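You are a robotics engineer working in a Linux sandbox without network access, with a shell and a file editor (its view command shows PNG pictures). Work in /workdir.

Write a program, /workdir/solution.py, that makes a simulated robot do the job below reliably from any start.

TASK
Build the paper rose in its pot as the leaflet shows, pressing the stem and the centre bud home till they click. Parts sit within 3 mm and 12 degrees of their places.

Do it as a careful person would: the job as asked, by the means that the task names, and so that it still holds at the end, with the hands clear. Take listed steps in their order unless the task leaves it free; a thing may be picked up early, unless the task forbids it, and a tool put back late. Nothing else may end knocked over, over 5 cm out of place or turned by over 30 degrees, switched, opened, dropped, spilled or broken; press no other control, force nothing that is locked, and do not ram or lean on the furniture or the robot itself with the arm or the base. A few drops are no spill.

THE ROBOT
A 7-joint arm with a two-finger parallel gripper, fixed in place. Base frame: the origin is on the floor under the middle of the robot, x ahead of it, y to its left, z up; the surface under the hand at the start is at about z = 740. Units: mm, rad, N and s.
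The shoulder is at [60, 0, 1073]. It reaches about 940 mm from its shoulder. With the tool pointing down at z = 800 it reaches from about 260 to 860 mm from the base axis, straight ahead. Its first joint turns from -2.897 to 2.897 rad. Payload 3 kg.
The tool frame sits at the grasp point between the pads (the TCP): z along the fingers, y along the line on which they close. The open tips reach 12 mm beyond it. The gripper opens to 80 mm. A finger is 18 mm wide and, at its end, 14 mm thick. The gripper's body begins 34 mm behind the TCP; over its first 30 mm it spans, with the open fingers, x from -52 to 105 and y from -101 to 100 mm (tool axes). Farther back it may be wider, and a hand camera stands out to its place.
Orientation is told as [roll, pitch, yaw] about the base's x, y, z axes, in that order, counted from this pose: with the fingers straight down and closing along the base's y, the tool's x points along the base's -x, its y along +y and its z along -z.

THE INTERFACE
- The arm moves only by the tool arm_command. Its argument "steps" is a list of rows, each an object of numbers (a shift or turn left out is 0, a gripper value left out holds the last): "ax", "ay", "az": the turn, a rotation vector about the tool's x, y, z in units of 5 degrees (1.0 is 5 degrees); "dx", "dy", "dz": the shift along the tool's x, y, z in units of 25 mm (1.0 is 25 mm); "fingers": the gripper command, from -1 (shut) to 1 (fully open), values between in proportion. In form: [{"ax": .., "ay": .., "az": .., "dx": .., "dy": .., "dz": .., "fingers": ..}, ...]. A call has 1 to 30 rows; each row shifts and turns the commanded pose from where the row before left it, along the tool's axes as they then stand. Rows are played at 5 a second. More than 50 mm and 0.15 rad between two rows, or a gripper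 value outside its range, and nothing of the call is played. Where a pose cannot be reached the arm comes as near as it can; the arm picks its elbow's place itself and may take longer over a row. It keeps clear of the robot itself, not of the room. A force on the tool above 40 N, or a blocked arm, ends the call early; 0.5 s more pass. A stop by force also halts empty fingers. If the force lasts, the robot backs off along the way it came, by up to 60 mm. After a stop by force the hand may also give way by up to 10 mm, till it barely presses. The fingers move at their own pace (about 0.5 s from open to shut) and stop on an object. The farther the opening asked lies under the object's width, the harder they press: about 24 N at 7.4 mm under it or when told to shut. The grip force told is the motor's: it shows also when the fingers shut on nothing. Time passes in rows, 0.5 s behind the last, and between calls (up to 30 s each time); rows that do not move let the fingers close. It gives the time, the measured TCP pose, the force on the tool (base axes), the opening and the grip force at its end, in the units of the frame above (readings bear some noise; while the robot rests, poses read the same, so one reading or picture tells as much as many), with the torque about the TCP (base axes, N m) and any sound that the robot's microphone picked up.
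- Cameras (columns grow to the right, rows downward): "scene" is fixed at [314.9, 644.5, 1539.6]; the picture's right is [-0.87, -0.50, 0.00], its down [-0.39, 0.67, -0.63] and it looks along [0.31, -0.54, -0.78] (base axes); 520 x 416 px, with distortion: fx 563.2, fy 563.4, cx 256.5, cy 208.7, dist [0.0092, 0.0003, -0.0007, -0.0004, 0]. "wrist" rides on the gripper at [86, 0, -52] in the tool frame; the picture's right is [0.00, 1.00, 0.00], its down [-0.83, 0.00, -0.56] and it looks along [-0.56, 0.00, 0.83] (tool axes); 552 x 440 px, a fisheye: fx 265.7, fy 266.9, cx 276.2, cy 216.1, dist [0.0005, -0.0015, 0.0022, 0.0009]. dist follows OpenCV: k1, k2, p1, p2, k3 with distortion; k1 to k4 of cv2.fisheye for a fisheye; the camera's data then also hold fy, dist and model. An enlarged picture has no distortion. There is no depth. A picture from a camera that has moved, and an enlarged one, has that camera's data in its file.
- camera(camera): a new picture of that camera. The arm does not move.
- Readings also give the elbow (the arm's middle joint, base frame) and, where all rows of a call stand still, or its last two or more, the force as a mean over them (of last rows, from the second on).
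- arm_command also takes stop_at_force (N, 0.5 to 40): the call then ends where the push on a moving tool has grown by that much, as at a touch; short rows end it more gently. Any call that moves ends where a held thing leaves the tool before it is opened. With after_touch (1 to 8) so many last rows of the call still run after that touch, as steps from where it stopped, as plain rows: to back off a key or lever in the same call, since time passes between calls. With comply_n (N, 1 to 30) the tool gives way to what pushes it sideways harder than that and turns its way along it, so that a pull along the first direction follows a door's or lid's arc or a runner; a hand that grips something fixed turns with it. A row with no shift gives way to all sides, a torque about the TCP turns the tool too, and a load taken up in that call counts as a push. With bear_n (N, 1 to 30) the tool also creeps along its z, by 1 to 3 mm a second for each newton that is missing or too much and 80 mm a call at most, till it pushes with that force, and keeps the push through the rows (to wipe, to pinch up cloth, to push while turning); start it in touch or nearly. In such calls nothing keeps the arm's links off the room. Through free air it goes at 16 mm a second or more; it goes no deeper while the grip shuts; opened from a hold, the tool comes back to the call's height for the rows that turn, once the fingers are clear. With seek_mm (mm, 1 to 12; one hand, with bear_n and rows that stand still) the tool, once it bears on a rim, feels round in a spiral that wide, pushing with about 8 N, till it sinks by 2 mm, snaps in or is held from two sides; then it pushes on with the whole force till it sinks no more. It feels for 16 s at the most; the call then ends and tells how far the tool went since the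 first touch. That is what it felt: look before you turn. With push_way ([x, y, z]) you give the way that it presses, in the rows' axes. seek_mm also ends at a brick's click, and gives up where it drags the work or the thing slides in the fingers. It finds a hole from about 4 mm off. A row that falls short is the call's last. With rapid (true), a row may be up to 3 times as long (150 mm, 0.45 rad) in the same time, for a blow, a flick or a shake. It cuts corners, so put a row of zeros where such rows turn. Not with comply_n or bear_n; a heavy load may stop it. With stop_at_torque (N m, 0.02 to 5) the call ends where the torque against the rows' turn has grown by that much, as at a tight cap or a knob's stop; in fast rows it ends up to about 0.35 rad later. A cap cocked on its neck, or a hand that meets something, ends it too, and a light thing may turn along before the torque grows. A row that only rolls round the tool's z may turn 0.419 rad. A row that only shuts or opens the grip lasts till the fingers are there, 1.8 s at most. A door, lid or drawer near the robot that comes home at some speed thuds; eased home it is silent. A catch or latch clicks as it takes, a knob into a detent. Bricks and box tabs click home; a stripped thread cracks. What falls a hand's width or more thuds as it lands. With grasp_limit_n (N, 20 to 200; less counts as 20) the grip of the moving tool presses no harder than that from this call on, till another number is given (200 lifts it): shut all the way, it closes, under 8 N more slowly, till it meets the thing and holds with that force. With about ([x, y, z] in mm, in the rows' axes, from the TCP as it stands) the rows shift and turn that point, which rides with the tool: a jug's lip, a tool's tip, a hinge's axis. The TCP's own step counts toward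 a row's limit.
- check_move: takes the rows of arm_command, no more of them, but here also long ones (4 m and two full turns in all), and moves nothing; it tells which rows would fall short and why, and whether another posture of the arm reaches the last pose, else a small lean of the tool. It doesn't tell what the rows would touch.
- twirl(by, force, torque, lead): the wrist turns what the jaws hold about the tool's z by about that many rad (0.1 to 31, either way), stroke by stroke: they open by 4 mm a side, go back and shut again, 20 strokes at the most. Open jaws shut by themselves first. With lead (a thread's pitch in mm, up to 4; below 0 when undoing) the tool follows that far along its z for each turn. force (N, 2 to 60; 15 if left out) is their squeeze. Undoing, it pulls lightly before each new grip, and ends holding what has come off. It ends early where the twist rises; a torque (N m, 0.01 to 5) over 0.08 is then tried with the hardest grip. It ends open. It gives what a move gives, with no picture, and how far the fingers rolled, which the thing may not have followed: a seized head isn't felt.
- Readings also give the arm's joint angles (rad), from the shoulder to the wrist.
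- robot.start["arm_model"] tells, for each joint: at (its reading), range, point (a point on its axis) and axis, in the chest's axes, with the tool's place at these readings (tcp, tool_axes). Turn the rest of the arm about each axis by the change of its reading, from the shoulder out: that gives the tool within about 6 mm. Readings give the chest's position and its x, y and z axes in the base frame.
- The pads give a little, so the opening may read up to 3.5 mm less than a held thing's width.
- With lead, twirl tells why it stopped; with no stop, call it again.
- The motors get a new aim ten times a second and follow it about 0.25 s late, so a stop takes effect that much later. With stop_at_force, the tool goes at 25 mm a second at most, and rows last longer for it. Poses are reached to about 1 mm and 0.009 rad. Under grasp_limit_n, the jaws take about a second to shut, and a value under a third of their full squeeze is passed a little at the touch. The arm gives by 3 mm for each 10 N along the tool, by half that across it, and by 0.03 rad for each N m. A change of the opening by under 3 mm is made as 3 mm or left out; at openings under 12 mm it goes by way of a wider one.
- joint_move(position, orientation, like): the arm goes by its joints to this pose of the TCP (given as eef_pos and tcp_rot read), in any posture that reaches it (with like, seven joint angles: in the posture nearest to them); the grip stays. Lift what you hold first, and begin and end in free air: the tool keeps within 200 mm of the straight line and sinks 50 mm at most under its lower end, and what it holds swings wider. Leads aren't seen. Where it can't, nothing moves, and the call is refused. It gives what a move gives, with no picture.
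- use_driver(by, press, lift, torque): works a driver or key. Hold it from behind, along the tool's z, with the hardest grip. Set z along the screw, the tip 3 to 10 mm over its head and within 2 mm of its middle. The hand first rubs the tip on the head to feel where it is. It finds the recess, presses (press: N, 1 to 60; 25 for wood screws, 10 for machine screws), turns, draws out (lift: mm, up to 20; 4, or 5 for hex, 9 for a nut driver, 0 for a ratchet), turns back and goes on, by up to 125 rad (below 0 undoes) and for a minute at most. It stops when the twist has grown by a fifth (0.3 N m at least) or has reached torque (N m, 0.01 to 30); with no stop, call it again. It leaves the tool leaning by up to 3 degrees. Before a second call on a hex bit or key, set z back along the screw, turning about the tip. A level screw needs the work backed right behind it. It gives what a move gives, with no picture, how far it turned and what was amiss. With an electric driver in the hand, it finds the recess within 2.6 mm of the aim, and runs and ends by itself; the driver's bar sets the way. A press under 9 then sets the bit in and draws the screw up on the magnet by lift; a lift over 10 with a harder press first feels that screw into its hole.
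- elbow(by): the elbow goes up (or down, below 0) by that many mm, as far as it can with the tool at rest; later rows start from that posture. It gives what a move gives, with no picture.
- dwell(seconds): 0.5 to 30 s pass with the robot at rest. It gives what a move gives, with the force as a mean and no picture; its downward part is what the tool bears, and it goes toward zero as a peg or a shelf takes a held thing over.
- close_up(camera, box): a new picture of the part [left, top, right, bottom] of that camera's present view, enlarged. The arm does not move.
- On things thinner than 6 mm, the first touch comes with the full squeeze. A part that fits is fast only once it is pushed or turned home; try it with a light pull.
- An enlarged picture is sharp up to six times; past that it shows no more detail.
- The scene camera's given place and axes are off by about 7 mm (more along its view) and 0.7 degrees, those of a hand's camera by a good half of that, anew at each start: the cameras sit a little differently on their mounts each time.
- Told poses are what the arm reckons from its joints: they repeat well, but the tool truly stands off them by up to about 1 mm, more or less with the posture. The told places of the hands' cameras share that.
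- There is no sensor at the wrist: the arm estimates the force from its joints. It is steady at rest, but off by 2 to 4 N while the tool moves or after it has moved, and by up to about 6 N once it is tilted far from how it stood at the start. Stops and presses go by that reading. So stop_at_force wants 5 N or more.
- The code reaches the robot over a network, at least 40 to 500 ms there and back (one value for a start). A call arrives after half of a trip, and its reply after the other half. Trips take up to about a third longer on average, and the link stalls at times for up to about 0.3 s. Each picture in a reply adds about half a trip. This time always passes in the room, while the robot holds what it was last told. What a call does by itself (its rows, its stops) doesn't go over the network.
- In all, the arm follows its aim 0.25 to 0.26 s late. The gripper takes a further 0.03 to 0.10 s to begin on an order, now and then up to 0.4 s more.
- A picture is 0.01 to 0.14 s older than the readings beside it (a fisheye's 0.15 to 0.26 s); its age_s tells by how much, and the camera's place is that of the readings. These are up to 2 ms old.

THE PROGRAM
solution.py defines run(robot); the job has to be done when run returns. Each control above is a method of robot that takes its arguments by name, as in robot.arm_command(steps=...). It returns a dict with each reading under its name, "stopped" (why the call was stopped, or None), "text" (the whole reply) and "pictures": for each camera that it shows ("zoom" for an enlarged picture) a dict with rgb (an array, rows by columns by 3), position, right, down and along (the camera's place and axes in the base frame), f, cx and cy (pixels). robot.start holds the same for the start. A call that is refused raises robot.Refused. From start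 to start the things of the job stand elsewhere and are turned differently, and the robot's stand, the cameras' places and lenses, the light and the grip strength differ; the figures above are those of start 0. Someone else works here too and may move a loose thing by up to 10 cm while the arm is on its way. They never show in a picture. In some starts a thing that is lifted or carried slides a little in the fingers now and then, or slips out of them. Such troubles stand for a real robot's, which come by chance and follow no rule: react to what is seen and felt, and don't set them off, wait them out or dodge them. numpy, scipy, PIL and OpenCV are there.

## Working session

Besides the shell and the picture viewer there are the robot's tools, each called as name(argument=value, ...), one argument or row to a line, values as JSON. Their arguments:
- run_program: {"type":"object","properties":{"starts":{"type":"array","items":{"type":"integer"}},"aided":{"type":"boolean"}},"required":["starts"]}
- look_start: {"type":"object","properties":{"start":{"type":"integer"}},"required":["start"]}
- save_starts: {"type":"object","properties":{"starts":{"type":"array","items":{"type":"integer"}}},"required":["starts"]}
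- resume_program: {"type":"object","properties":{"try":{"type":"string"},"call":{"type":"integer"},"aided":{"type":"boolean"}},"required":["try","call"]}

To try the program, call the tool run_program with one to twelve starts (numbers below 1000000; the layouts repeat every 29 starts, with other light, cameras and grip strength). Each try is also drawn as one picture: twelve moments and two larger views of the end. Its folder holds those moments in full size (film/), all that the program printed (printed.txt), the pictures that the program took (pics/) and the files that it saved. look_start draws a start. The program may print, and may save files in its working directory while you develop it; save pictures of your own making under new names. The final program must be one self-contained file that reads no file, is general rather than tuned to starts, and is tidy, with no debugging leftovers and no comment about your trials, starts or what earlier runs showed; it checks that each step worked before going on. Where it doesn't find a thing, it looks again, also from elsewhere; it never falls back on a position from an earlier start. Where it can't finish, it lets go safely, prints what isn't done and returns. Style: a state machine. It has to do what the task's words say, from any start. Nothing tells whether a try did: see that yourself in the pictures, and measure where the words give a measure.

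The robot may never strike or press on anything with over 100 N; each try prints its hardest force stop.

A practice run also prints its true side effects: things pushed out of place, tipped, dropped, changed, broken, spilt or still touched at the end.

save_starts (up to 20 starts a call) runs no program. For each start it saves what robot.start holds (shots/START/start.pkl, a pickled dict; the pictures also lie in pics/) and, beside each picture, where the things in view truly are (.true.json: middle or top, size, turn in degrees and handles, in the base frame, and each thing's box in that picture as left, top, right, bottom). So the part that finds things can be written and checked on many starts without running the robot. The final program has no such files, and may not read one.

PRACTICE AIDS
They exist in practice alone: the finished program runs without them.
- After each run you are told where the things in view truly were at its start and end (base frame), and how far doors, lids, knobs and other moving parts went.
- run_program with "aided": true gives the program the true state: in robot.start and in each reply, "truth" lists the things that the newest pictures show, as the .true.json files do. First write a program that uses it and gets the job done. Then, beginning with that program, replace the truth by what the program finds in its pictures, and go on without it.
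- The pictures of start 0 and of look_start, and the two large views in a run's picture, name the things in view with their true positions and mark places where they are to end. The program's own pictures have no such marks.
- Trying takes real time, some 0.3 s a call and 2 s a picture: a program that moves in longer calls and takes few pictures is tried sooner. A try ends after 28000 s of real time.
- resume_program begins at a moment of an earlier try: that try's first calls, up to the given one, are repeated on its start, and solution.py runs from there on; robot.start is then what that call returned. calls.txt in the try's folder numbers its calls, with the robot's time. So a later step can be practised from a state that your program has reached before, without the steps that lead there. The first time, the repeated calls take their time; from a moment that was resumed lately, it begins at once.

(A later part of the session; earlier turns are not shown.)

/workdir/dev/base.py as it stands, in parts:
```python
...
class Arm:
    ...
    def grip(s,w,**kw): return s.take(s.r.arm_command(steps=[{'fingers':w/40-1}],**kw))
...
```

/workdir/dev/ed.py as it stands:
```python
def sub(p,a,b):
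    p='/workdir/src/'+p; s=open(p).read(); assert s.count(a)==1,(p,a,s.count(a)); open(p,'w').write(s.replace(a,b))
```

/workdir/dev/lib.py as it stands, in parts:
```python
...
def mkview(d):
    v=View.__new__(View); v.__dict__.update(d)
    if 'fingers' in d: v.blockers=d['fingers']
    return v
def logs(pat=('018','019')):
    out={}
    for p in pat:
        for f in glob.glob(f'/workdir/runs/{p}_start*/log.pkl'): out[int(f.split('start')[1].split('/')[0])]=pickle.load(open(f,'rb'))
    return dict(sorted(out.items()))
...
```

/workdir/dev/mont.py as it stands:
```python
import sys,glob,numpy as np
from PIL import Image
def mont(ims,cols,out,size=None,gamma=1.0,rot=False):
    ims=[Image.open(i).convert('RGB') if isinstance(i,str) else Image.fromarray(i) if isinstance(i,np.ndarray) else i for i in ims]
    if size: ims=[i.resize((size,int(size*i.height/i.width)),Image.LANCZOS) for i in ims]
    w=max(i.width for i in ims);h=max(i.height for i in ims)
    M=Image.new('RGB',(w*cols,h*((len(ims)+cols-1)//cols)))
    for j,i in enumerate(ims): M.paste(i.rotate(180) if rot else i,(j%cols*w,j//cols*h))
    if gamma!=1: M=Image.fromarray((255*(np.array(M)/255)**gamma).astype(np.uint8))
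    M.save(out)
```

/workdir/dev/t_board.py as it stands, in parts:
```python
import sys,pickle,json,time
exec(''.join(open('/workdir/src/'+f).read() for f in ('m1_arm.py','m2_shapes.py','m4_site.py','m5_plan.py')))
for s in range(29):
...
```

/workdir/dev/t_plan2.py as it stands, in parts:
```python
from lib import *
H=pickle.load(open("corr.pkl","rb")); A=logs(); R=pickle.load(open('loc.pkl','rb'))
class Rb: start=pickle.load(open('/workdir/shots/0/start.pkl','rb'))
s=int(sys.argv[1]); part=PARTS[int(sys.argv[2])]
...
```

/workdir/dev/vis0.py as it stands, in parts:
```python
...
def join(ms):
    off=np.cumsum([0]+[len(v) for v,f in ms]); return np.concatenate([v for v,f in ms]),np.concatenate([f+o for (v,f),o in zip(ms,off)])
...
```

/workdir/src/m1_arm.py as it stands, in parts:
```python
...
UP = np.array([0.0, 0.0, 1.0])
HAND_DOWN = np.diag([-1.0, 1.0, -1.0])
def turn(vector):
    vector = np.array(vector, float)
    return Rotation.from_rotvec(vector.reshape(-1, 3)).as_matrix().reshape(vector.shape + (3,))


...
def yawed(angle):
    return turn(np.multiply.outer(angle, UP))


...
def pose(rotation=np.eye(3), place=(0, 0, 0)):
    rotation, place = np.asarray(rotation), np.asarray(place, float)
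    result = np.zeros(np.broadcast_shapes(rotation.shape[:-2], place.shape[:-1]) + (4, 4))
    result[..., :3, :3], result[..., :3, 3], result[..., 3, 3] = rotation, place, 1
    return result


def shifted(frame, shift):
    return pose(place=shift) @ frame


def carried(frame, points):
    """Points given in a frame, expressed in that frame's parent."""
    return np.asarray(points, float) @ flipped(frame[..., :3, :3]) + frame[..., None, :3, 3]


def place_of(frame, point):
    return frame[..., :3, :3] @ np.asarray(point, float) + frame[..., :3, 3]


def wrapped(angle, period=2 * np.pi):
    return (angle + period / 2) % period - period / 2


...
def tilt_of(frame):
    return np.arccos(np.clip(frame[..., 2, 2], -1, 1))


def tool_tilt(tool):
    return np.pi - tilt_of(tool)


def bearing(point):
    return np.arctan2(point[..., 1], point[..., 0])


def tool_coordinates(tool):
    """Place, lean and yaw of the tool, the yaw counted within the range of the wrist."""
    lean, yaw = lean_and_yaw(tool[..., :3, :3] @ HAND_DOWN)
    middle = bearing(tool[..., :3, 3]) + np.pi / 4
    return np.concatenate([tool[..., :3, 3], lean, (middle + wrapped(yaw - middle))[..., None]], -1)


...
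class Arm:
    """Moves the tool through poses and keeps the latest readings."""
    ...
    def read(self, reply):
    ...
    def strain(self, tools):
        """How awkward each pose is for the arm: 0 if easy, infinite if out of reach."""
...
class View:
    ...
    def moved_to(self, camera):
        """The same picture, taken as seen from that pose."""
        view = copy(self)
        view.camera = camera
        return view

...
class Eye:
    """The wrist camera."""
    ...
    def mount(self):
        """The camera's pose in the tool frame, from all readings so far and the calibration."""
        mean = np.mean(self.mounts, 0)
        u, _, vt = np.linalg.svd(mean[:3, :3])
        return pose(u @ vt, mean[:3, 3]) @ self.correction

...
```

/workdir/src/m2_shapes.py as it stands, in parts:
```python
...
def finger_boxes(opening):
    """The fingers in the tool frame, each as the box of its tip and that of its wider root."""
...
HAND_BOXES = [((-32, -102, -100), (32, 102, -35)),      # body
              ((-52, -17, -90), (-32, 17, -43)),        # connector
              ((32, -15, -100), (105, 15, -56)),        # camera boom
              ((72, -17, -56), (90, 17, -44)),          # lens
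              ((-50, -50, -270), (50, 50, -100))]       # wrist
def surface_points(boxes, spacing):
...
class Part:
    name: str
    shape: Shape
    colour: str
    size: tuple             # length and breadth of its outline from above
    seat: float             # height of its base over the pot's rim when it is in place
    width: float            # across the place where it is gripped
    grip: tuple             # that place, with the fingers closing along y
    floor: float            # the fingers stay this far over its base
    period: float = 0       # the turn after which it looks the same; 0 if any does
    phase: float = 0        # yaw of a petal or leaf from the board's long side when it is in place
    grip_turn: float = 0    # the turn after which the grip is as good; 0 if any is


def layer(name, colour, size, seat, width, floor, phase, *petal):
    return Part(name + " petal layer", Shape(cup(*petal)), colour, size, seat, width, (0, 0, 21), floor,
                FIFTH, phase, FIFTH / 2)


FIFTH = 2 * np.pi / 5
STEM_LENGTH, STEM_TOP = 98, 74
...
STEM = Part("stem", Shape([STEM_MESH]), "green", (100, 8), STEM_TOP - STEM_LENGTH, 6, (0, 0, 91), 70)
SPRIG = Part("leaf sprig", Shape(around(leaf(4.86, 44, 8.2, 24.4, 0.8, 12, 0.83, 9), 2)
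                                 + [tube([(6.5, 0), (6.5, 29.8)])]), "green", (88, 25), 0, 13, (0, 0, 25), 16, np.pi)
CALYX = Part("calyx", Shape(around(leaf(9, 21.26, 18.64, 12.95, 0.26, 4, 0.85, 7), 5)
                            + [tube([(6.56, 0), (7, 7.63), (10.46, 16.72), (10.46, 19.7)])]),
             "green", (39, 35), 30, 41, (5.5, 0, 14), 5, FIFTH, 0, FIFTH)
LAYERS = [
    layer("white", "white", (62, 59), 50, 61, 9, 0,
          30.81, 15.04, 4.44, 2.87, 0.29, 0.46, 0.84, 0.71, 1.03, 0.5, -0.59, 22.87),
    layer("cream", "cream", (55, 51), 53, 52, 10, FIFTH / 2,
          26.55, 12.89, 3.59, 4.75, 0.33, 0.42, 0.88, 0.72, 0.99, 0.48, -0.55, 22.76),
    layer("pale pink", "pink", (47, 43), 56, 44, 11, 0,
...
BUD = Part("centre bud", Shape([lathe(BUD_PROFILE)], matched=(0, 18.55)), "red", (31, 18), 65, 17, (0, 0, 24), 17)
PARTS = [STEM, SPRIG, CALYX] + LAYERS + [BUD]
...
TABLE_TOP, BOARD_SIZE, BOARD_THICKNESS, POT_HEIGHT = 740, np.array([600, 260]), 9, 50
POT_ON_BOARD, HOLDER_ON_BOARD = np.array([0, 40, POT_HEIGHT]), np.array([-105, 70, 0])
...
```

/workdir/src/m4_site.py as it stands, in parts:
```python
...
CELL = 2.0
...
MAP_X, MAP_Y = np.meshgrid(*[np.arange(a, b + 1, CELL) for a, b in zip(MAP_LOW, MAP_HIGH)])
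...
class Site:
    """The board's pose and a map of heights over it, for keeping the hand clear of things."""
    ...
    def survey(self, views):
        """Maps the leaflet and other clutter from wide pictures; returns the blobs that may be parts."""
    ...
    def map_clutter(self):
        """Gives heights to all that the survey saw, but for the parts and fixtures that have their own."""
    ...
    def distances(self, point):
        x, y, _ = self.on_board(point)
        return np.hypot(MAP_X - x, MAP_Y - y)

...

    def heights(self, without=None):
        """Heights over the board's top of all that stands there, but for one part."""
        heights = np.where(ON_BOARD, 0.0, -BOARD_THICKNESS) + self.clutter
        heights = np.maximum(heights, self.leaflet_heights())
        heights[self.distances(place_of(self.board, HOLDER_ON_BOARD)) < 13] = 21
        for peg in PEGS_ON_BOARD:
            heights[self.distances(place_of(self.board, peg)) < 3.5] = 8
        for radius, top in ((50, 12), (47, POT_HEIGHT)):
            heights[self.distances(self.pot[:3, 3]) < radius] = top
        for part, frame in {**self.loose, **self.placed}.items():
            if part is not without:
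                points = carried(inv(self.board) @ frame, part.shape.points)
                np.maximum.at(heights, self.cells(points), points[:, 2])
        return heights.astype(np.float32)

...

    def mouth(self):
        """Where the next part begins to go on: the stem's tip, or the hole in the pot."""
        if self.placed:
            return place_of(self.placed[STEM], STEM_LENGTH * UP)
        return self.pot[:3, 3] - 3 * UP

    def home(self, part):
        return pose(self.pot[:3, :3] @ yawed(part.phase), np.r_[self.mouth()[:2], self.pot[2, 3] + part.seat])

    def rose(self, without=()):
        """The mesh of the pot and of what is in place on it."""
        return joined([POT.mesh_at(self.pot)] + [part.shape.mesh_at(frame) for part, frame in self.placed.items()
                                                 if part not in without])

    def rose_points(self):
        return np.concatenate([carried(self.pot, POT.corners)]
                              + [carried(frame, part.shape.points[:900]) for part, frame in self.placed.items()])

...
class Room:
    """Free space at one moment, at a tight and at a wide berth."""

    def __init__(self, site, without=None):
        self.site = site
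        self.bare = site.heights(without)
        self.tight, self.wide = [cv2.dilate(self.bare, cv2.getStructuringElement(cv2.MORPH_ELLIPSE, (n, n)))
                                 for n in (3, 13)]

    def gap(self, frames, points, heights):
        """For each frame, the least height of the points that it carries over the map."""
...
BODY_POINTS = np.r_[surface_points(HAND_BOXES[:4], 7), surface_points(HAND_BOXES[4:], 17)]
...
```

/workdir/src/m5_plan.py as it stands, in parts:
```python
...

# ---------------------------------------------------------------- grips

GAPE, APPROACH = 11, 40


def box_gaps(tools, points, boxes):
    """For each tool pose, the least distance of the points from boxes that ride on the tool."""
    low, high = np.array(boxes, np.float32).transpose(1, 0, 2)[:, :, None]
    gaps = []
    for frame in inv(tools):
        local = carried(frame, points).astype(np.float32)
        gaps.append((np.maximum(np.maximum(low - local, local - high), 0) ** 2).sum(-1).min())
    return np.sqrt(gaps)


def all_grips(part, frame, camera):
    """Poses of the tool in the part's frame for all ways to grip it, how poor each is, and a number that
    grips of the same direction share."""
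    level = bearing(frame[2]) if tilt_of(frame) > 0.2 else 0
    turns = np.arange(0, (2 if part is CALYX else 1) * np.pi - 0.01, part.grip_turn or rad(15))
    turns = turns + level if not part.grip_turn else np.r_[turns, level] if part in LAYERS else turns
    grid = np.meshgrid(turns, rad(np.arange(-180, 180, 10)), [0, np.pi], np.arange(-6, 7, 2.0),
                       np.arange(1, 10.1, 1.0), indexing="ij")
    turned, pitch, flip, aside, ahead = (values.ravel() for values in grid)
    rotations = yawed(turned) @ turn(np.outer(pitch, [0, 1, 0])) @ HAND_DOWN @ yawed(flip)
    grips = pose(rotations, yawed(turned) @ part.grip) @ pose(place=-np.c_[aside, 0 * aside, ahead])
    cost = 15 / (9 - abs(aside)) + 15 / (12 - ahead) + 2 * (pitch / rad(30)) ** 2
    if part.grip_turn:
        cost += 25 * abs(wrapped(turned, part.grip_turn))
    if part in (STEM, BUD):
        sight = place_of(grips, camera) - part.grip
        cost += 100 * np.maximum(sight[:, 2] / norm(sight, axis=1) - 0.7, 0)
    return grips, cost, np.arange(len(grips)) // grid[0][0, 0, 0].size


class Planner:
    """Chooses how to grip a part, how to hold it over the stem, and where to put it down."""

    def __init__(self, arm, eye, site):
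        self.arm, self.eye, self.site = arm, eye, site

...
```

```bash
cd /workdir/dev; python - <<'EOF'
from ed import sub
p='/workdir/src/m5_plan.py'; s=open(p).read()
s=s[:s.index('# ---------------------------------------------------------------- grips')]
s+='''# ---------------------------------------------------------------- grips

GAPE, APPROACH = 8, 40
FINGER_CORNERS = [(x * side, 0, z) for x, z in ((9, 12), (10.5, -7), (10.5, -30)) for side in (-1, 1)]


@dataclass
class Grip:
    tool: np.ndarray        # the tool's pose in the part's frame
    width: float
    cost: float


def box_gaps(tools, points, boxes):
    """For each tool pose, the least distance of the points from boxes that ride on the tool."""
    low, high = np.array(boxes, np.float32).transpose(1, 0, 2)[:, :, None]
    gaps = []
    for frame in inv(tools):
        local = carried(frame, points).astype(np.float32)
        gaps.append((np.maximum(np.maximum(low - local, local - high), 0) ** 2).sum(-1).min())
    return np.sqrt(gaps)


def ranked(cost):
    """The indices of the finite costs, the lowest first."""
    return np.argsort(cost)[:np.isfinite(cost).sum()]


def all_grips(part, frame, spot, endwise):
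    """Poses of the tool in the part's frame for all ways to grip it at a spot, how poor each is, and a
    number that the grips from one direction share. An endwise grip closes along the part's axis."""
    if part is CALYX:
        turns = np.arange(5) * FIFTH
    elif part in LAYERS:
        turns = rad(np.arange(0, 180, 12))
    else:
        turns = rad(np.arange(0, 1 if endwise else 180, 15)) + (bearing(frame[2]) if tilt_of(frame) > 0.2 else 0)
    grid = np.meshgrid(turns, rad(np.arange(-180, 180, 10)), [0, np.pi], np.arange(-6, 7, 2.0),
                       np.arange(1, 10.1, 1.0), indexing="ij")
    turned, pitch, flip, aside, ahead = (values.ravel() for values in grid)
    rotations = turn([rad(90) * endwise, 0, 0]) @ turn(np.outer(pitch, [0, 1, 0])) @ HAND_DOWN @ yawed(flip)
    grips = pose(yawed(turned)) @ pose(rotations, spot) @ pose(place=-np.c_[aside, 0 * aside, ahead])
    cost = 15 / (9 - abs(aside)) + 15 / (12 - ahead) + 15 * endwise
    cost += 2 * (tool_tilt(grips) / rad(30)) ** 2 + 2 * (tool_tilt(frame @ grips) / rad(25)) ** 2
    if part in LAYERS:
        cost += 30 * abs(wrapped(turned, FIFTH / 2))
    return grips, cost, np.arange(len(grips)) // grid[0][0, 0, 0].size


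class Planner:
    """Chooses how to grip a part, how to hold it over the stem, and where to put it down."""

    def __init__(self, arm, eye, site):
        self.arm, self.eye, self.site = arm, eye, site

    def picks(self, part, frame, spot, width, threading=False, endwise=False):
        """The grips at a spot that are clear and in reach where the part lies, the best first."""
        grips, cost, direction = all_grips(part, frame, spot, endwise)
        keep = tool_tilt(frame @ grips) < rad(56)
        if threading:
            keep &= (carried(grips, FINGER_CORNERS)[..., 2].min(1) > part.floor - 0.01) & (tool_tilt(grips) < rad(101))
        grips, cost, direction = grips[keep], cost[keep], direction[keep]
        if threading and not part.period:
            sight = place_of(grips, self.eye.mount[:3, 3]) - spot
            cost += 100 * np.maximum(sight[:, 2] / norm(sight, axis=1) - 0.7, 0)

        room, fingers = Room(self.site, (part, STEM)), finger_boxes(width + GAPE)
        tips = surface_points(fingers[::2] + finger_boxes(width)[::2], 5)
        gaps = room.gap(frame @ grips, tips[tips[:, 2] > 5], room.tight)
        cost += np.where(gaps > 0.6, 4 / np.maximum(gaps, 0.6), np.inf)
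        own = part.shape.points[:700]
        chosen, tries = [], np.zeros(direction.max(initial=0) + 1, int)
        for index in ranked(cost):
            if tries[direction[index]] < 12 and len(chosen) < 200:
                clear = box_gaps(grips[index][None], own, HAND_BOXES + fingers)[0] > 0.5
                tries[direction[index]] += 12 if clear else 1
                chosen += [index] * int(clear)
        grips, cost = grips[chosen], cost[chosen]

        tools = frame @ grips
        for back in (0, 10, 20, APPROACH):
            ways = tools @ pose(place=-back * UP)
            cost[room.gap(ways, BODY_POINTS, room.tight) < 4] = np.inf
            cost[room.gap(ways, surface_points(fingers, 3.7), room.tight) < 0.3] = np.inf
            if part is not STEM:
                stem = carried(self.site.stem(), np.outer(np.arange(STEM_LENGTH + 1), UP))
                cost[box_gaps(ways, stem, HAND_BOXES + fingers) < 7] = np.inf
        cost += 0.3 * np.maximum(20 - room.gap(tools, BODY_POINTS, room.wide), 0)
        cost += np.maximum(self.arm.strain(tools), self.arm.strain(shifted(tools, 45 * UP)))
        return [Grip(grips[index], width, cost[index]) for index in ranked(cost)]

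    def mountings(self, part, grips):
        """For each grip, the tool's poses with the part at the mouth in each of its turns, and their costs.
        The sprig may go on turned wrongly, as that lets it be taken again from a better side."""
        yaws = rad(np.arange(0, 360, 18))
        wrong = abs(wrapped(yaws, part.period or yaws[1])) > 0.01
        if part is not SPRIG:
            yaws, wrong = yaws[~wrong], wrong[~wrong]
        tools = pose(self.site.pot[:3, :3] @ yawed(yaws + part.phase), self.site.mouth()) @ grips[:, None]
        flat, room = tools.reshape(-1, 4, 4), Room(self.site, (STEM,))
        low = shifted(flat, -(22 if part is STEM else 8) * UP)
        cost = np.where(room.gap(low, BODY_POINTS, room.tight) > 5, 0, np.inf)
        cost += 0.2 * np.maximum(25 - room.gap(low, BODY_POINTS, room.wide), 0)
        clear = np.isfinite(cost)
        cost[clear] += np.max([self.arm.strain(shifted(flat[clear], rise * UP)) for rise in (-10, 60)], 0)
        cost += 1.5 * abs(tool_coordinates(flat)[:, 6] - bearing(flat[:, :3, 3]))
        return tools, cost.reshape(tools.shape[:2]) + 30 * wrong

    def grips(self, part, frame):
        """Grips with which the part can go straight on to the stem, the best first; else any that lift it."""
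        grips = self.picks(part, frame, part.grip, part.width, threading=True)[:40]
        if grips:
            cost = [grip.cost for grip in grips] + self.mountings(part, np.array([g.tool for g in grips]))[1].min(1)
            grips = [grips[index] for index in ranked(cost)]
        if not grips:
            spots = [part.grip] + [z * UP for z in {STEM: (30, 50, 70), BUD: (7, 15)}.get(part, ())]
            grips = [grip for spot in spots for grip in self.picks(part, frame, spot, part.width)]
            if part is BUD:
                grips += self.picks(part, frame, part.shape.middle, 32, endwise=True)
            grips.sort(key=lambda grip: grip.cost)
        return grips

    def depth(self, part, tool):
        """How far the tool can sink from that pose at the mouth before the hand comes near the rose."""
        depths = np.arange(0, self.site.mouth()[2] - self.site.home(part)[2, 3] - (3.4 if part is BUD else 1.5), 0.5)
        tools, room = shifted(tool, -np.outer(depths, UP)), Room(self.site, (STEM,))
        boxes = HAND_BOXES + finger_boxes(part.width - 2) + finger_boxes(part.width + 6)
        clear = (box_gaps(tools, self.site.rose_points(), boxes) > 1.2) & (room.gap(tools, BODY_POINTS, room.tight) > 4)
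        return depths[max(np.argmin(np.r_[clear, False]) - 1, 0)]

    def put_downs(self, part, hold):
        """Tool poses that set the held part on a free spot of the board, the best first: upright if it can be,
        else lying across the line from the robot, which suits a slanted grip."""
        room = Room(self.site)
        free = ndimage.distance_transform_edt(room.bare == 0)[::8, ::8] * CELL
        spots = carried(self.site.board, np.stack([MAP_X, MAP_Y, 0 * MAP_X], -1)[::8, ::8])
        merit = np.minimum(free, 45) + 0.1 * np.minimum(self.site.distances(self.site.pot[:3, 3])[::8, ::8], 200)
        merit -= 0.1 * abs(norm(spots[..., :2], axis=-1) - 600)
        spots = spots.reshape(-1, 3)[np.argsort(-merit, axis=None)[:18:3]]
        pitches = turn(np.outer(rad(np.arange(-60, 61, 5)), [0, 1, 0]))
        rotations = (yawed(rad(np.arange(0, 360, 30)))[:, None] @ pitches @ HAND_DOWN).reshape(-1, 3, 3)
        frames = pose(rotations) @ hold
        feet = place_of(frames, part.shape.middle)
        feet[:, 2] = carried(frames, part.shape.corners)[..., 2].min(1)
        tools = pose(rotations, spots[:, None] - feet).reshape(-1, 4, 4)
        frames = tools @ hold
        cost = 5 * tool_tilt(tools) + 80 * tilt_of(frames)
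        if part is STEM or part is BUD:
            radial = abs((frames[:, :3, 2] * yawed(bearing(frames[:, :3, 3]))[..., 0]).sum(1))
            lying = 5 * tool_tilt(tools) + 80 * abs(tilt_of(frames) - np.pi / 2) + 15 + 10 * radial
            cost = lying if part is STEM else np.minimum(cost, lying)
        clear = room.gap(tools, BODY_POINTS, room.tight) > 6
        clear &= room.gap(tools, surface_points(finger_boxes(self.arm.width + GAPE), 5), room.tight) > -0.5
        return tools[clear][ranked(cost[clear] + self.arm.strain(tools[clear]))]
'''
open(p,'w').write(s)
sub('m4_site.py','''    def heights(self, without=None):
        """Heights over the board's top of all that stands there, but for one part."""''','''    def heights(self, without=()):
        """Heights over the board's top of all that stands there, but for some parts."""''')
sub('m4_site.py',"if part is not without:","if part not in without:")
sub('m4_site.py',"def __init__(self, site, without=None):","def __init__(self, site, without=()):")
sub('m4_site.py','''    def mouth(self):''','''    def rested(self, part, frame):
        """The pose of a part, raised if it seems to sink a little into the table or the board."""
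        points = carried(inv(self.board) @ frame, part.shape.corners)
        on_board = (abs(points[:, :2]) < BOARD_SIZE / 2 - 3).all(1)
        sunk = -(points[:, 2] + BOARD_THICKNESS * ~on_board).min()
        return shifted(frame, sunk * UP) if 0 < sunk < 3 else frame

    def stem(self):
        return self.placed[STEM] if self.placed else self.loose[STEM]

    def mouth(self):''')
sub('m2_shapes.py','13, (0, 0, 25), 16, np.pi)','13, (0, 0, 25), 10, np.pi)')
sub('m2_shapes.py',"    grip_turn: float = 0    # the turn after which the grip is as good; 0 if any is\n","")
sub('m2_shapes.py','''floor,
                FIFTH, phase, FIFTH / 2)''','''floor, FIFTH, phase)''')
sub('m2_shapes.py','5, FIFTH, 0, FIFTH)','5, FIFTH)')
EOF
cat > t_plan.py <<'EOF'
from lib import *
from multiprocessing import Pool
H=pickle.load(open("corr.pkl","rb")); A=logs(); R=pickle.load(open('loc.pkl','rb'))
class Rb: start=pickle.load(open('/workdir/shots/0/start.pkl','rb'))
def sg(t): return np.degrees(tool_tilt(t))*np.sign(t[2,0])
def job(s):
    L=A[s]; site=Site(L['board']); site.survey([mkview(d).moved_to(d["camera"]@H[s]) for d in L["over"]]); arm=Arm(Rb); eye=Eye(arm); pl=Planner(arm,eye,site)
    site.loose={p:site.rested(p,R[s][p.name][0]) for p in PARTS[1:]}; site.loose[STEM]=site.board@pose(place=HOLDER_ON_BOARD); site.map_clutter(); o=[]
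    t0=time.time()
    for p in PARTS:
        F=site.loose[p]; g=pl.grips(p,F); del site.loose[p]
        if not len(g): o.append(p.name[:3]+' NONE')
        else:
            G=g[0].tool; T,c=pl.mountings(p,G[None]); t=T[0,c[0].argmin()]; ct=place_of(inv(G),p.grip); d=pl.depth(p,t)
            if abs(sg(t))>15 or len(g)<8 or c.min()>5 or p is BUD: o.append('%s n%d p%+d t%+d(%.0f,%.0f) w%d c%.0f d%.1f'%(p.name[:3],len(g),sg(F@G),sg(t),ct[0],ct[2],g[0].width,c.min(),d))
            if d<3 or np.isinf(c.min()):
                arm.width=g[0].width; D=pl.put_downs(p,inv(G)); o.append('PUT n%d t%+d tilt%d'%(len(D),sg(D[0]),np.degrees(tilt_of(D[0]@inv(G)))))
        site.placed[p]=site.home(p)
    print(s,' | '.join(o),'%.1fs'%(time.time()-t0),flush=True)
with Pool(2) as P: P.map(job,list(A),1)
EOF
export OMP_NUM_THREADS=1 OPENBLAS_NUM_THREADS=1; python t_plan.py
```

```text
0 red n32 p+19 t+20(0,8) w27 c0 d5.5 | cen n9 p-18 t+70(10,5) w17 c4 d0.0 | PUT n983 t-20 tilt90 6.4s
1 cen n40 p+0 t+0(0,5) w17 c0 d4.5 6.4s
2 cen NONE 6.8s
4 dee n40 p-20 t-19(0,7) w35 c1 d7.0 | cen n12 p+33 t+119(11,16) w17 cinf d0.0 | PUT n996 t+29 tilt89 7.2s
5 whi n40 p+8 t-20(-0,3) w61 c0 d22.0 | cen n1 p-3 t-89(4,6) w17 c9 d5.5 6.1s
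8 lea n2 p+39 t+39(0,2) w13 c4 d69.5 | red n40 p-12 t+49(-4,8) w27 c3 d7.0 | cen n15 p-18 t+70(10,5) w17 c4 d0.0 | PUT n976 t-20 tilt90 7.2s
10 lea n3 p+30 t-80(2,10) w13 c32 d41.5 | cen n4 p-10 t-90(-0,8) w32 cinf d0.0 | PUT n852 t+0 tilt90 6.1s
11 cre n40 p+18 t-19(0,4) w52 c0 d11.0 | pal n4 p+0 t+0(0,2) w44 c1 d8.0 | cen n3 p+36 t-49(2,10) w17 c2 d5.5 7.4s
12 lea n7 p-29 t-29(0,1) w13 c2 d63.5 | whi n40 p-6 t-29(0,4) w61 c1 d22.0 | cen n25 p+12 t+99(17,11) w17 c21 d0.0 | PUT n848 t+9 tilt90 6.6s
16 cal n17 p-20 t-20(-9,9) w41 c0 d42.0 | cre n40 p+16 t-20(-0,4) w52 c0 d11.0 | cen n1 p-3 t-89(4,6) w17 c10 d5.5 6.0s
18 cre n40 p+20 t-20(-0,4) w52 c0 d11.0 | cen n4 p+40 t+130(9,19) w17 cinf d0.0 | PUT n1020 t+39 tilt90 7.2s
19 cre n29 p-19 t-19(0,4) w52 c0 d13.0 | red n32 p-2 t-59(4,7) w27 c2 d5.5 | cen n12 p-2 t-89(-17,7) w17 c14 d0.0 | PUT n839 t+0 tilt89 6.6s
26 ste n33 p-20 t-20(0,1) w6 c0 d19.0 | lea n36 p-20 t-20(2,4) w13 c1 d64.0 | cen n7 p+27 t-59(4,10) w17 c2 d5.5 6.0s
28 lea NONE | cal n13 p-20 t-20(-9,9) w41 c0 d42.0 | pal n5 p+0 t+0(0,2) w44 c0 d8.0 | cen n5 p-18 t+70(18,2) w17 c7 d0.0 | PUT n771 t-20 tilt90 6.2s
```

```bash
cd /workdir; wc -l src/*.py; cat src/m1_arm.py
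```

```text
  326 src/m1_arm.py
  164 src/m2_shapes.py
  228 src/m3_fit.py
  331 src/m4_site.py
  268 src/m5_plan.py
 1317 total
"""Builds the paper rose in its pot, as the leaflet shows.

The program is a state machine (class Builder). It finds the board, the pot and the parts in its
pictures, fits a model of each part's shape to enlarged views, plans a grasp that is clear both
where the part lies and over the stem, measures the part in the hand, threads it on and checks its
seat. Units are mm, rad, N and s. A pose is a 4 x 4 matrix; many functions take stacks of them.
"""
from copy import copy
from dataclasses import dataclass
from functools import cached_property
from itertools import product

import cv2
import numpy as np
from numpy import radians as rad
from numpy.linalg import inv, norm
from scipy import ndimage
from scipy.optimize import linear_sum_assignment
from scipy.spatial.transform import Rotation


class Setback(Exception):
    """A step did not work; the state machine tries again another way."""


# ---------------------------------------------------------------- geometry

UP = np.array([0.0, 0.0, 1.0])
HAND_DOWN = np.diag([-1.0, 1.0, -1.0])


def turn(vector):
    vector = np.array(vector, float)
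    return Rotation.from_rotvec(vector.reshape(-1, 3)).as_matrix().reshape(vector.shape + (3,))


def turn_vector(rotation):
    flat = np.array(rotation).reshape(-1, 3, 3)
    return Rotation.from_matrix(flat).as_rotvec().reshape(rotation.shape[:-1])


def yawed(angle):
    return turn(np.multiply.outer(angle, UP))


def flipped(matrix):
    return np.swapaxes(matrix, -1, -2)


def pose(rotation=np.eye(3), place=(0, 0, 0)):
    rotation, place = np.asarray(rotation), np.asarray(place, float)
    result = np.zeros(np.broadcast_shapes(rotation.shape[:-2], place.shape[:-1]) + (4, 4))
    result[..., :3, :3], result[..., :3, 3], result[..., 3, 3] = rotation, place, 1
    return result


def shifted(frame, shift):
    return pose(place=shift) @ frame


def carried(frame, points):
    """Points given in a frame, expressed in that frame's parent."""
    return np.asarray(points, float) @ flipped(frame[..., :3, :3]) + frame[..., None, :3, 3]


def place_of(frame, point):
    return frame[..., :3, :3] @ np.asarray(point, float) + frame[..., :3, 3]


def wrapped(angle, period=2 * np.pi):
    return (angle + period / 2) % period - period / 2


def angle_between(a, b):
    return norm(turn_vector(flipped(a[..., :3, :3]) @ b[..., :3, :3]), axis=-1)


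def lean_and_yaw(rotation):
    """Splits a rotation into a yaw and the level turn vector that then leans the z axis."""
    axis = np.cross(UP, rotation[..., 2]) + [1e-12, 0, 0]
    size = norm(axis, axis=-1, keepdims=True)
    lean = axis / size * np.arctan2(size, rotation[..., 2:, 2])
    rest = flipped(turn(lean)) @ rotation
    return lean, np.arctan2(rest[..., 1, 0], rest[..., 0, 0])


def tilt_of(frame):
    return np.arccos(np.clip(frame[..., 2, 2], -1, 1))


def tool_tilt(tool):
    return np.pi - tilt_of(tool)


def bearing(point):
    return np.arctan2(point[..., 1], point[..., 0])


def tool_coordinates(tool):
    """Place, lean and yaw of the tool, the yaw counted within the range of the wrist."""
    lean, yaw = lean_and_yaw(tool[..., :3, :3] @ HAND_DOWN)
    middle = bearing(tool[..., :3, 3]) + np.pi / 4
    return np.concatenate([tool[..., :3, 3], lean, (middle + wrapped(yaw - middle))[..., None]], -1)


def between(start, end, step=36.0):
    """Tool poses from just after start to end, at most one row apart."""
    a, b = tool_coordinates(start), tool_coordinates(end)
    if angle_between(start, end) < 0.3:
        b[6] = a[6] + wrapped(b[6] - a[6])
    turning = norm(b[3:6] - a[3:6]) + abs(b[6] - a[6])
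    count = int(np.ceil(max(norm(b[:3] - a[:3]) / step, turning / 0.14, 1)))
    c = a + np.arange(1, count + 1)[:, None] / count * (b - a)
    return pose(turn(c[:, 3:6]) @ yawed(c[:, 6]) @ HAND_DOWN, c[:, :3])


# ---------------------------------------------------------------- the arm

class Arm:
    """Moves the tool through poses and keeps the latest readings."""

    def __init__(self, robot):
        self.robot = robot
        self.model = {key: np.array(value, float) for key, value in robot.start["arm_model"].items()}
        self.chest = np.array(robot.start["chest position"], float)
        self.clicked = False
        self.read(robot.start)
        self.aim = self.tool.copy()
        self.resting = True

    def read(self, reply):
        rotation = Rotation.from_euler("xyz", reply["tcp_rot"]).as_matrix() @ HAND_DOWN
        self.tool = pose(rotation, reply["eef_pos"])
        self.width = reply["width"]
        self.joints = np.array(reply["joint angles"])
        self.clicked |= "snap" in reply["text"] or "click" in reply["text"]
        self.resting = False
        return reply

    def rows(self, poses):
        steps = inv(np.concatenate([self.aim[None], poses[:-1]])) @ poses
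        turns = np.degrees(turn_vector(steps[:, :3, :3])) / 5
        turns[norm(turns, axis=1) < 1e-3] = 0
        names = ("ax", "ay", "az", "dx", "dy", "dz")
        return [dict(zip(names, row)) for row in np.c_[turns, steps[:, :3, 3] / 25].tolist()]

    def follow(self, poses, **options):
        """Plays the poses as rows; returns True if a touch ended the move."""
        for first in range(0, len(poses), 30):
            part, start = poses[first:first + 30], self.aim
            reply = self.read(self.robot.arm_command(steps=self.rows(part), **options))
            self.aim = part[-1].copy()
            stopped = str(reply["stopped"] or "")
            if stopped or "out of reach" in reply["text"]:
                straight = angle_between(start, self.aim) < 1e-3
                self.aim = pose(start[:3, :3], self.tool[:3, 3]) if straight else self.tool.copy()
                if "force" in stopped and "stop_at_force" in options:
                    return True
                raise Setback("a move ended early: " + (stopped or "out of reach"))
        return False

    def move(self, goal, step=36.0):
        self.follow(between(self.aim, goal, step))

    def feel(self, goal, force, step=1.0):
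        """Creeps straight to the goal; returns True if it met that force on the way."""
        return self.follow(between(self.aim, goal, step), stop_at_force=force)

    def settle(self):
        if not self.resting:
            self.read(self.robot.dwell(seconds=0.5))
            self.resting = True

    def move_exactly(self, goal):
        """Goes to the goal, then takes out most of the error with which it landed."""
        self.move(goal, 15)
        for _ in range(3):
            self.settle()
            error = goal[:3, 3] - self.tool[:3, 3]
            if norm(error[:2]) < 0.35:
                break
            self.move(shifted(self.aim, 0.7 * error))

    def set_opening(self, width, **options):
        row = {"fingers": float(np.clip(width / 40 - 1, -1, 1))}
        self.read(self.robot.arm_command(steps=[row], **options))

    def can_follow(self, poses):
        """Asks the robot whether every pose of a path from the present one is in reach."""
        picks = np.unique(np.linspace(0, len(poses) - 1, 30).round().astype(int))
        try:
            return "fall short" not in self.robot.check_move(steps=self.rows(poses[picks]))["text"]
        except self.robot.Refused:
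            return False

    def kinematics(self, joints):
        """Tool poses and Jacobians (turns weighted as 200 mm a rad) for rows of joint angles."""
        frame, axes, points = pose(place=np.tile(self.chest, (len(joints), 1))), [], []
        for axis, point, change in zip(self.model["axis"], self.model["point"], (joints - self.model["at"]).T):
            axes.append(frame[:, :3, :3] @ axis)
            points.append(place_of(frame, point))
            rotation = turn(np.outer(change, axis))
            frame = frame @ pose(rotation, point - rotation @ point)
        tool = frame @ pose(self.model["tool_axes"].T, self.model["tcp"])
        axes, points = np.stack(axes, 1), np.stack(points, 1)
        return tool, flipped(np.concatenate([np.cross(axes, tool[:, None, :3, 3] - points), 200 * axes], 2))

    def strain(self, tools):
        """How awkward each pose is for the arm: 0 if easy, infinite if out of reach."""
        if not len(tools):
            return np.zeros(0)
        low, high = self.model["range"].T + [[0.1], [-0.1]]
        low[3] = 0.68
        goal = tool_coordinates(tools)
        joints = np.tile([0, 0.3, 0, 1.6, 0, 0.5, 0], (len(tools), 1))
        joints[:, 0] = bearing(goal)
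        joints[:, 6] = np.clip(joints[:, 0] - goal[:, 6], low[6], high[6])
        ease = np.array([1, 1, 0.05, 1, 1, 1, 1])
        for _ in range(24):
            tool, jacobian = self.kinematics(joints)
            twist = turn_vector(tools[:, :3, :3] @ flipped(tool[:, :3, :3]))
            error = np.c_[tools[:, :3, 3] - tool[:, :3, 3], 200 * twist]
            free = flipped(jacobian * ease)
            step = (free @ np.linalg.solve(jacobian @ free + 60 * np.eye(6), error[..., None]))[..., 0]
            step /= np.maximum(1, abs(step).max(1, keepdims=True) / 0.35)
            joints = np.clip(joints + step, low, high)
        room = np.minimum(joints - low, high - joints).min(1)
        cost = 30 * np.maximum(0, 0.3 - room) + 15 * abs(joints[:, 2])
        return np.where(norm(error, axis=1) < 1.5, cost, np.inf)


# ---------------------------------------------------------------- the cameras

class View:
    """A picture with its camera's pose and lens."""

    def __init__(self, picture):
        u, _, vt = np.linalg.svd(np.array([picture["right"], picture["down"], picture["along"]]).T)
        self.told = pose(u @ vt, picture["position"])
        self.camera = self.told
        self.rgb = np.asarray(picture["rgb"])
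        self.size = np.array(self.rgb.shape[1::-1])
        self.focus = np.array([picture["f"], picture.get("fy", picture["f"])])
        self.centre = np.array([picture["cx"], picture["cy"]])
        self.fisheye = picture["dist"] if picture.get("model") == "fisheye" else None
        self.blockers = np.zeros((0, 3, 3))

    @cached_property
    def smooth(self):
        return cv2.GaussianBlur(self.rgb.astype(np.float32), (0, 0), 0.8)

    @cached_property
    def edge_maps(self):
        """The strength of edges in eight directions, at half the picture's size."""
        small = cv2.pyrDown(self.smooth)
        level = cv2.GaussianBlur(small, (0, 0), 2) + 12
        down, right = [slope / level @ CONTRASTS for slope in np.gradient(small, axis=(0, 1))]
        contrast = np.array([norm(right * np.cos(way) + down * np.sin(way), axis=-1)
                             for way in np.arange(8) * np.pi / 8])
        return ndimage.gaussian_filter((contrast / (contrast + 0.06)) ** 2, (0, 0.7, 0.7))

    def behind(self, mesh):
        """The same picture, with a mesh that may hide things in it."""
        view = copy(self)
        view.blockers = np.r_[self.blockers, self.local(mesh[0])[mesh[1]]]
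        return view

    def moved_to(self, camera):
        """The same picture, taken as seen from that pose."""
        view = copy(self)
        view.camera = camera
        return view

    def pixels(self, points):
        """The pixels of points that are given in the camera's own frame."""
        if self.fisheye is None:
            return self.centre + self.focus * points[..., :2] / np.maximum(points[..., 2:], 1e-3)
        side = norm(points[..., :2], axis=-1, keepdims=True) + 1e-9
        angle = np.arctan2(side, points[..., 2:])
        angle = angle * (1 + sum(k * angle ** (2 * i + 2) for i, k in enumerate(self.fisheye)))
        return self.centre + self.focus * angle * points[..., :2] / side

    def local(self, points):
        return (points - self.camera[:3, 3]) @ self.camera[:3, :3]


def sampled(image, pixels):
    pixels = pixels.astype(np.float32)
    return cv2.remap(image, pixels[..., 0], pixels[..., 1], cv2.INTER_LINEAR, borderMode=cv2.BORDER_REPLICATE)


class Eye:
    """The wrist camera."""

    def __init__(self, arm):
        self.arm = arm
        self.lens = View(arm.robot.start["pictures"]["wrist"])
        self.mounts = [inv(arm.tool) @ self.lens.told]
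        self.correction = np.eye(4)

    @property
    def mount(self):
        """The camera's pose in the tool frame, from all readings so far and the calibration."""
        mean = np.mean(self.mounts, 0)
        u, _, vt = np.linalg.svd(mean[:3, :3])
        return pose(u @ vt, mean[:3, 3]) @ self.correction

    def view(self, picture):
        view = View(picture)
        self.mounts.append(inv(self.arm.tool) @ view.told)
        view.camera = view.told @ self.correction
        corners, triangles = joined([box_mesh(*box) for box in finger_boxes(self.arm.width)])
        return view.behind((carried(self.arm.tool, corners), triangles))

    def wide(self):
        self.arm.settle()
        return self.view(self.arm.robot.camera(camera="wrist")["pictures"]["wrist"])

    def zoom(self, point, radius):
        """An enlarged picture of the ball of that radius round the point."""
        self.arm.settle()
        local = place_of(inv(self.arm.tool @ self.mount), point)
        half = max(radius / norm(local) * self.lens.focus[0], 40)
        middle = np.clip(self.lens.pixels(local), half, self.lens.size - half)
        box = np.r_[middle - half, middle + half].clip(0, np.tile(self.lens.size, 2))
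        return self.view(self.arm.robot.close_up(camera="wrist", box=box.tolist())["pictures"]["zoom"])
```

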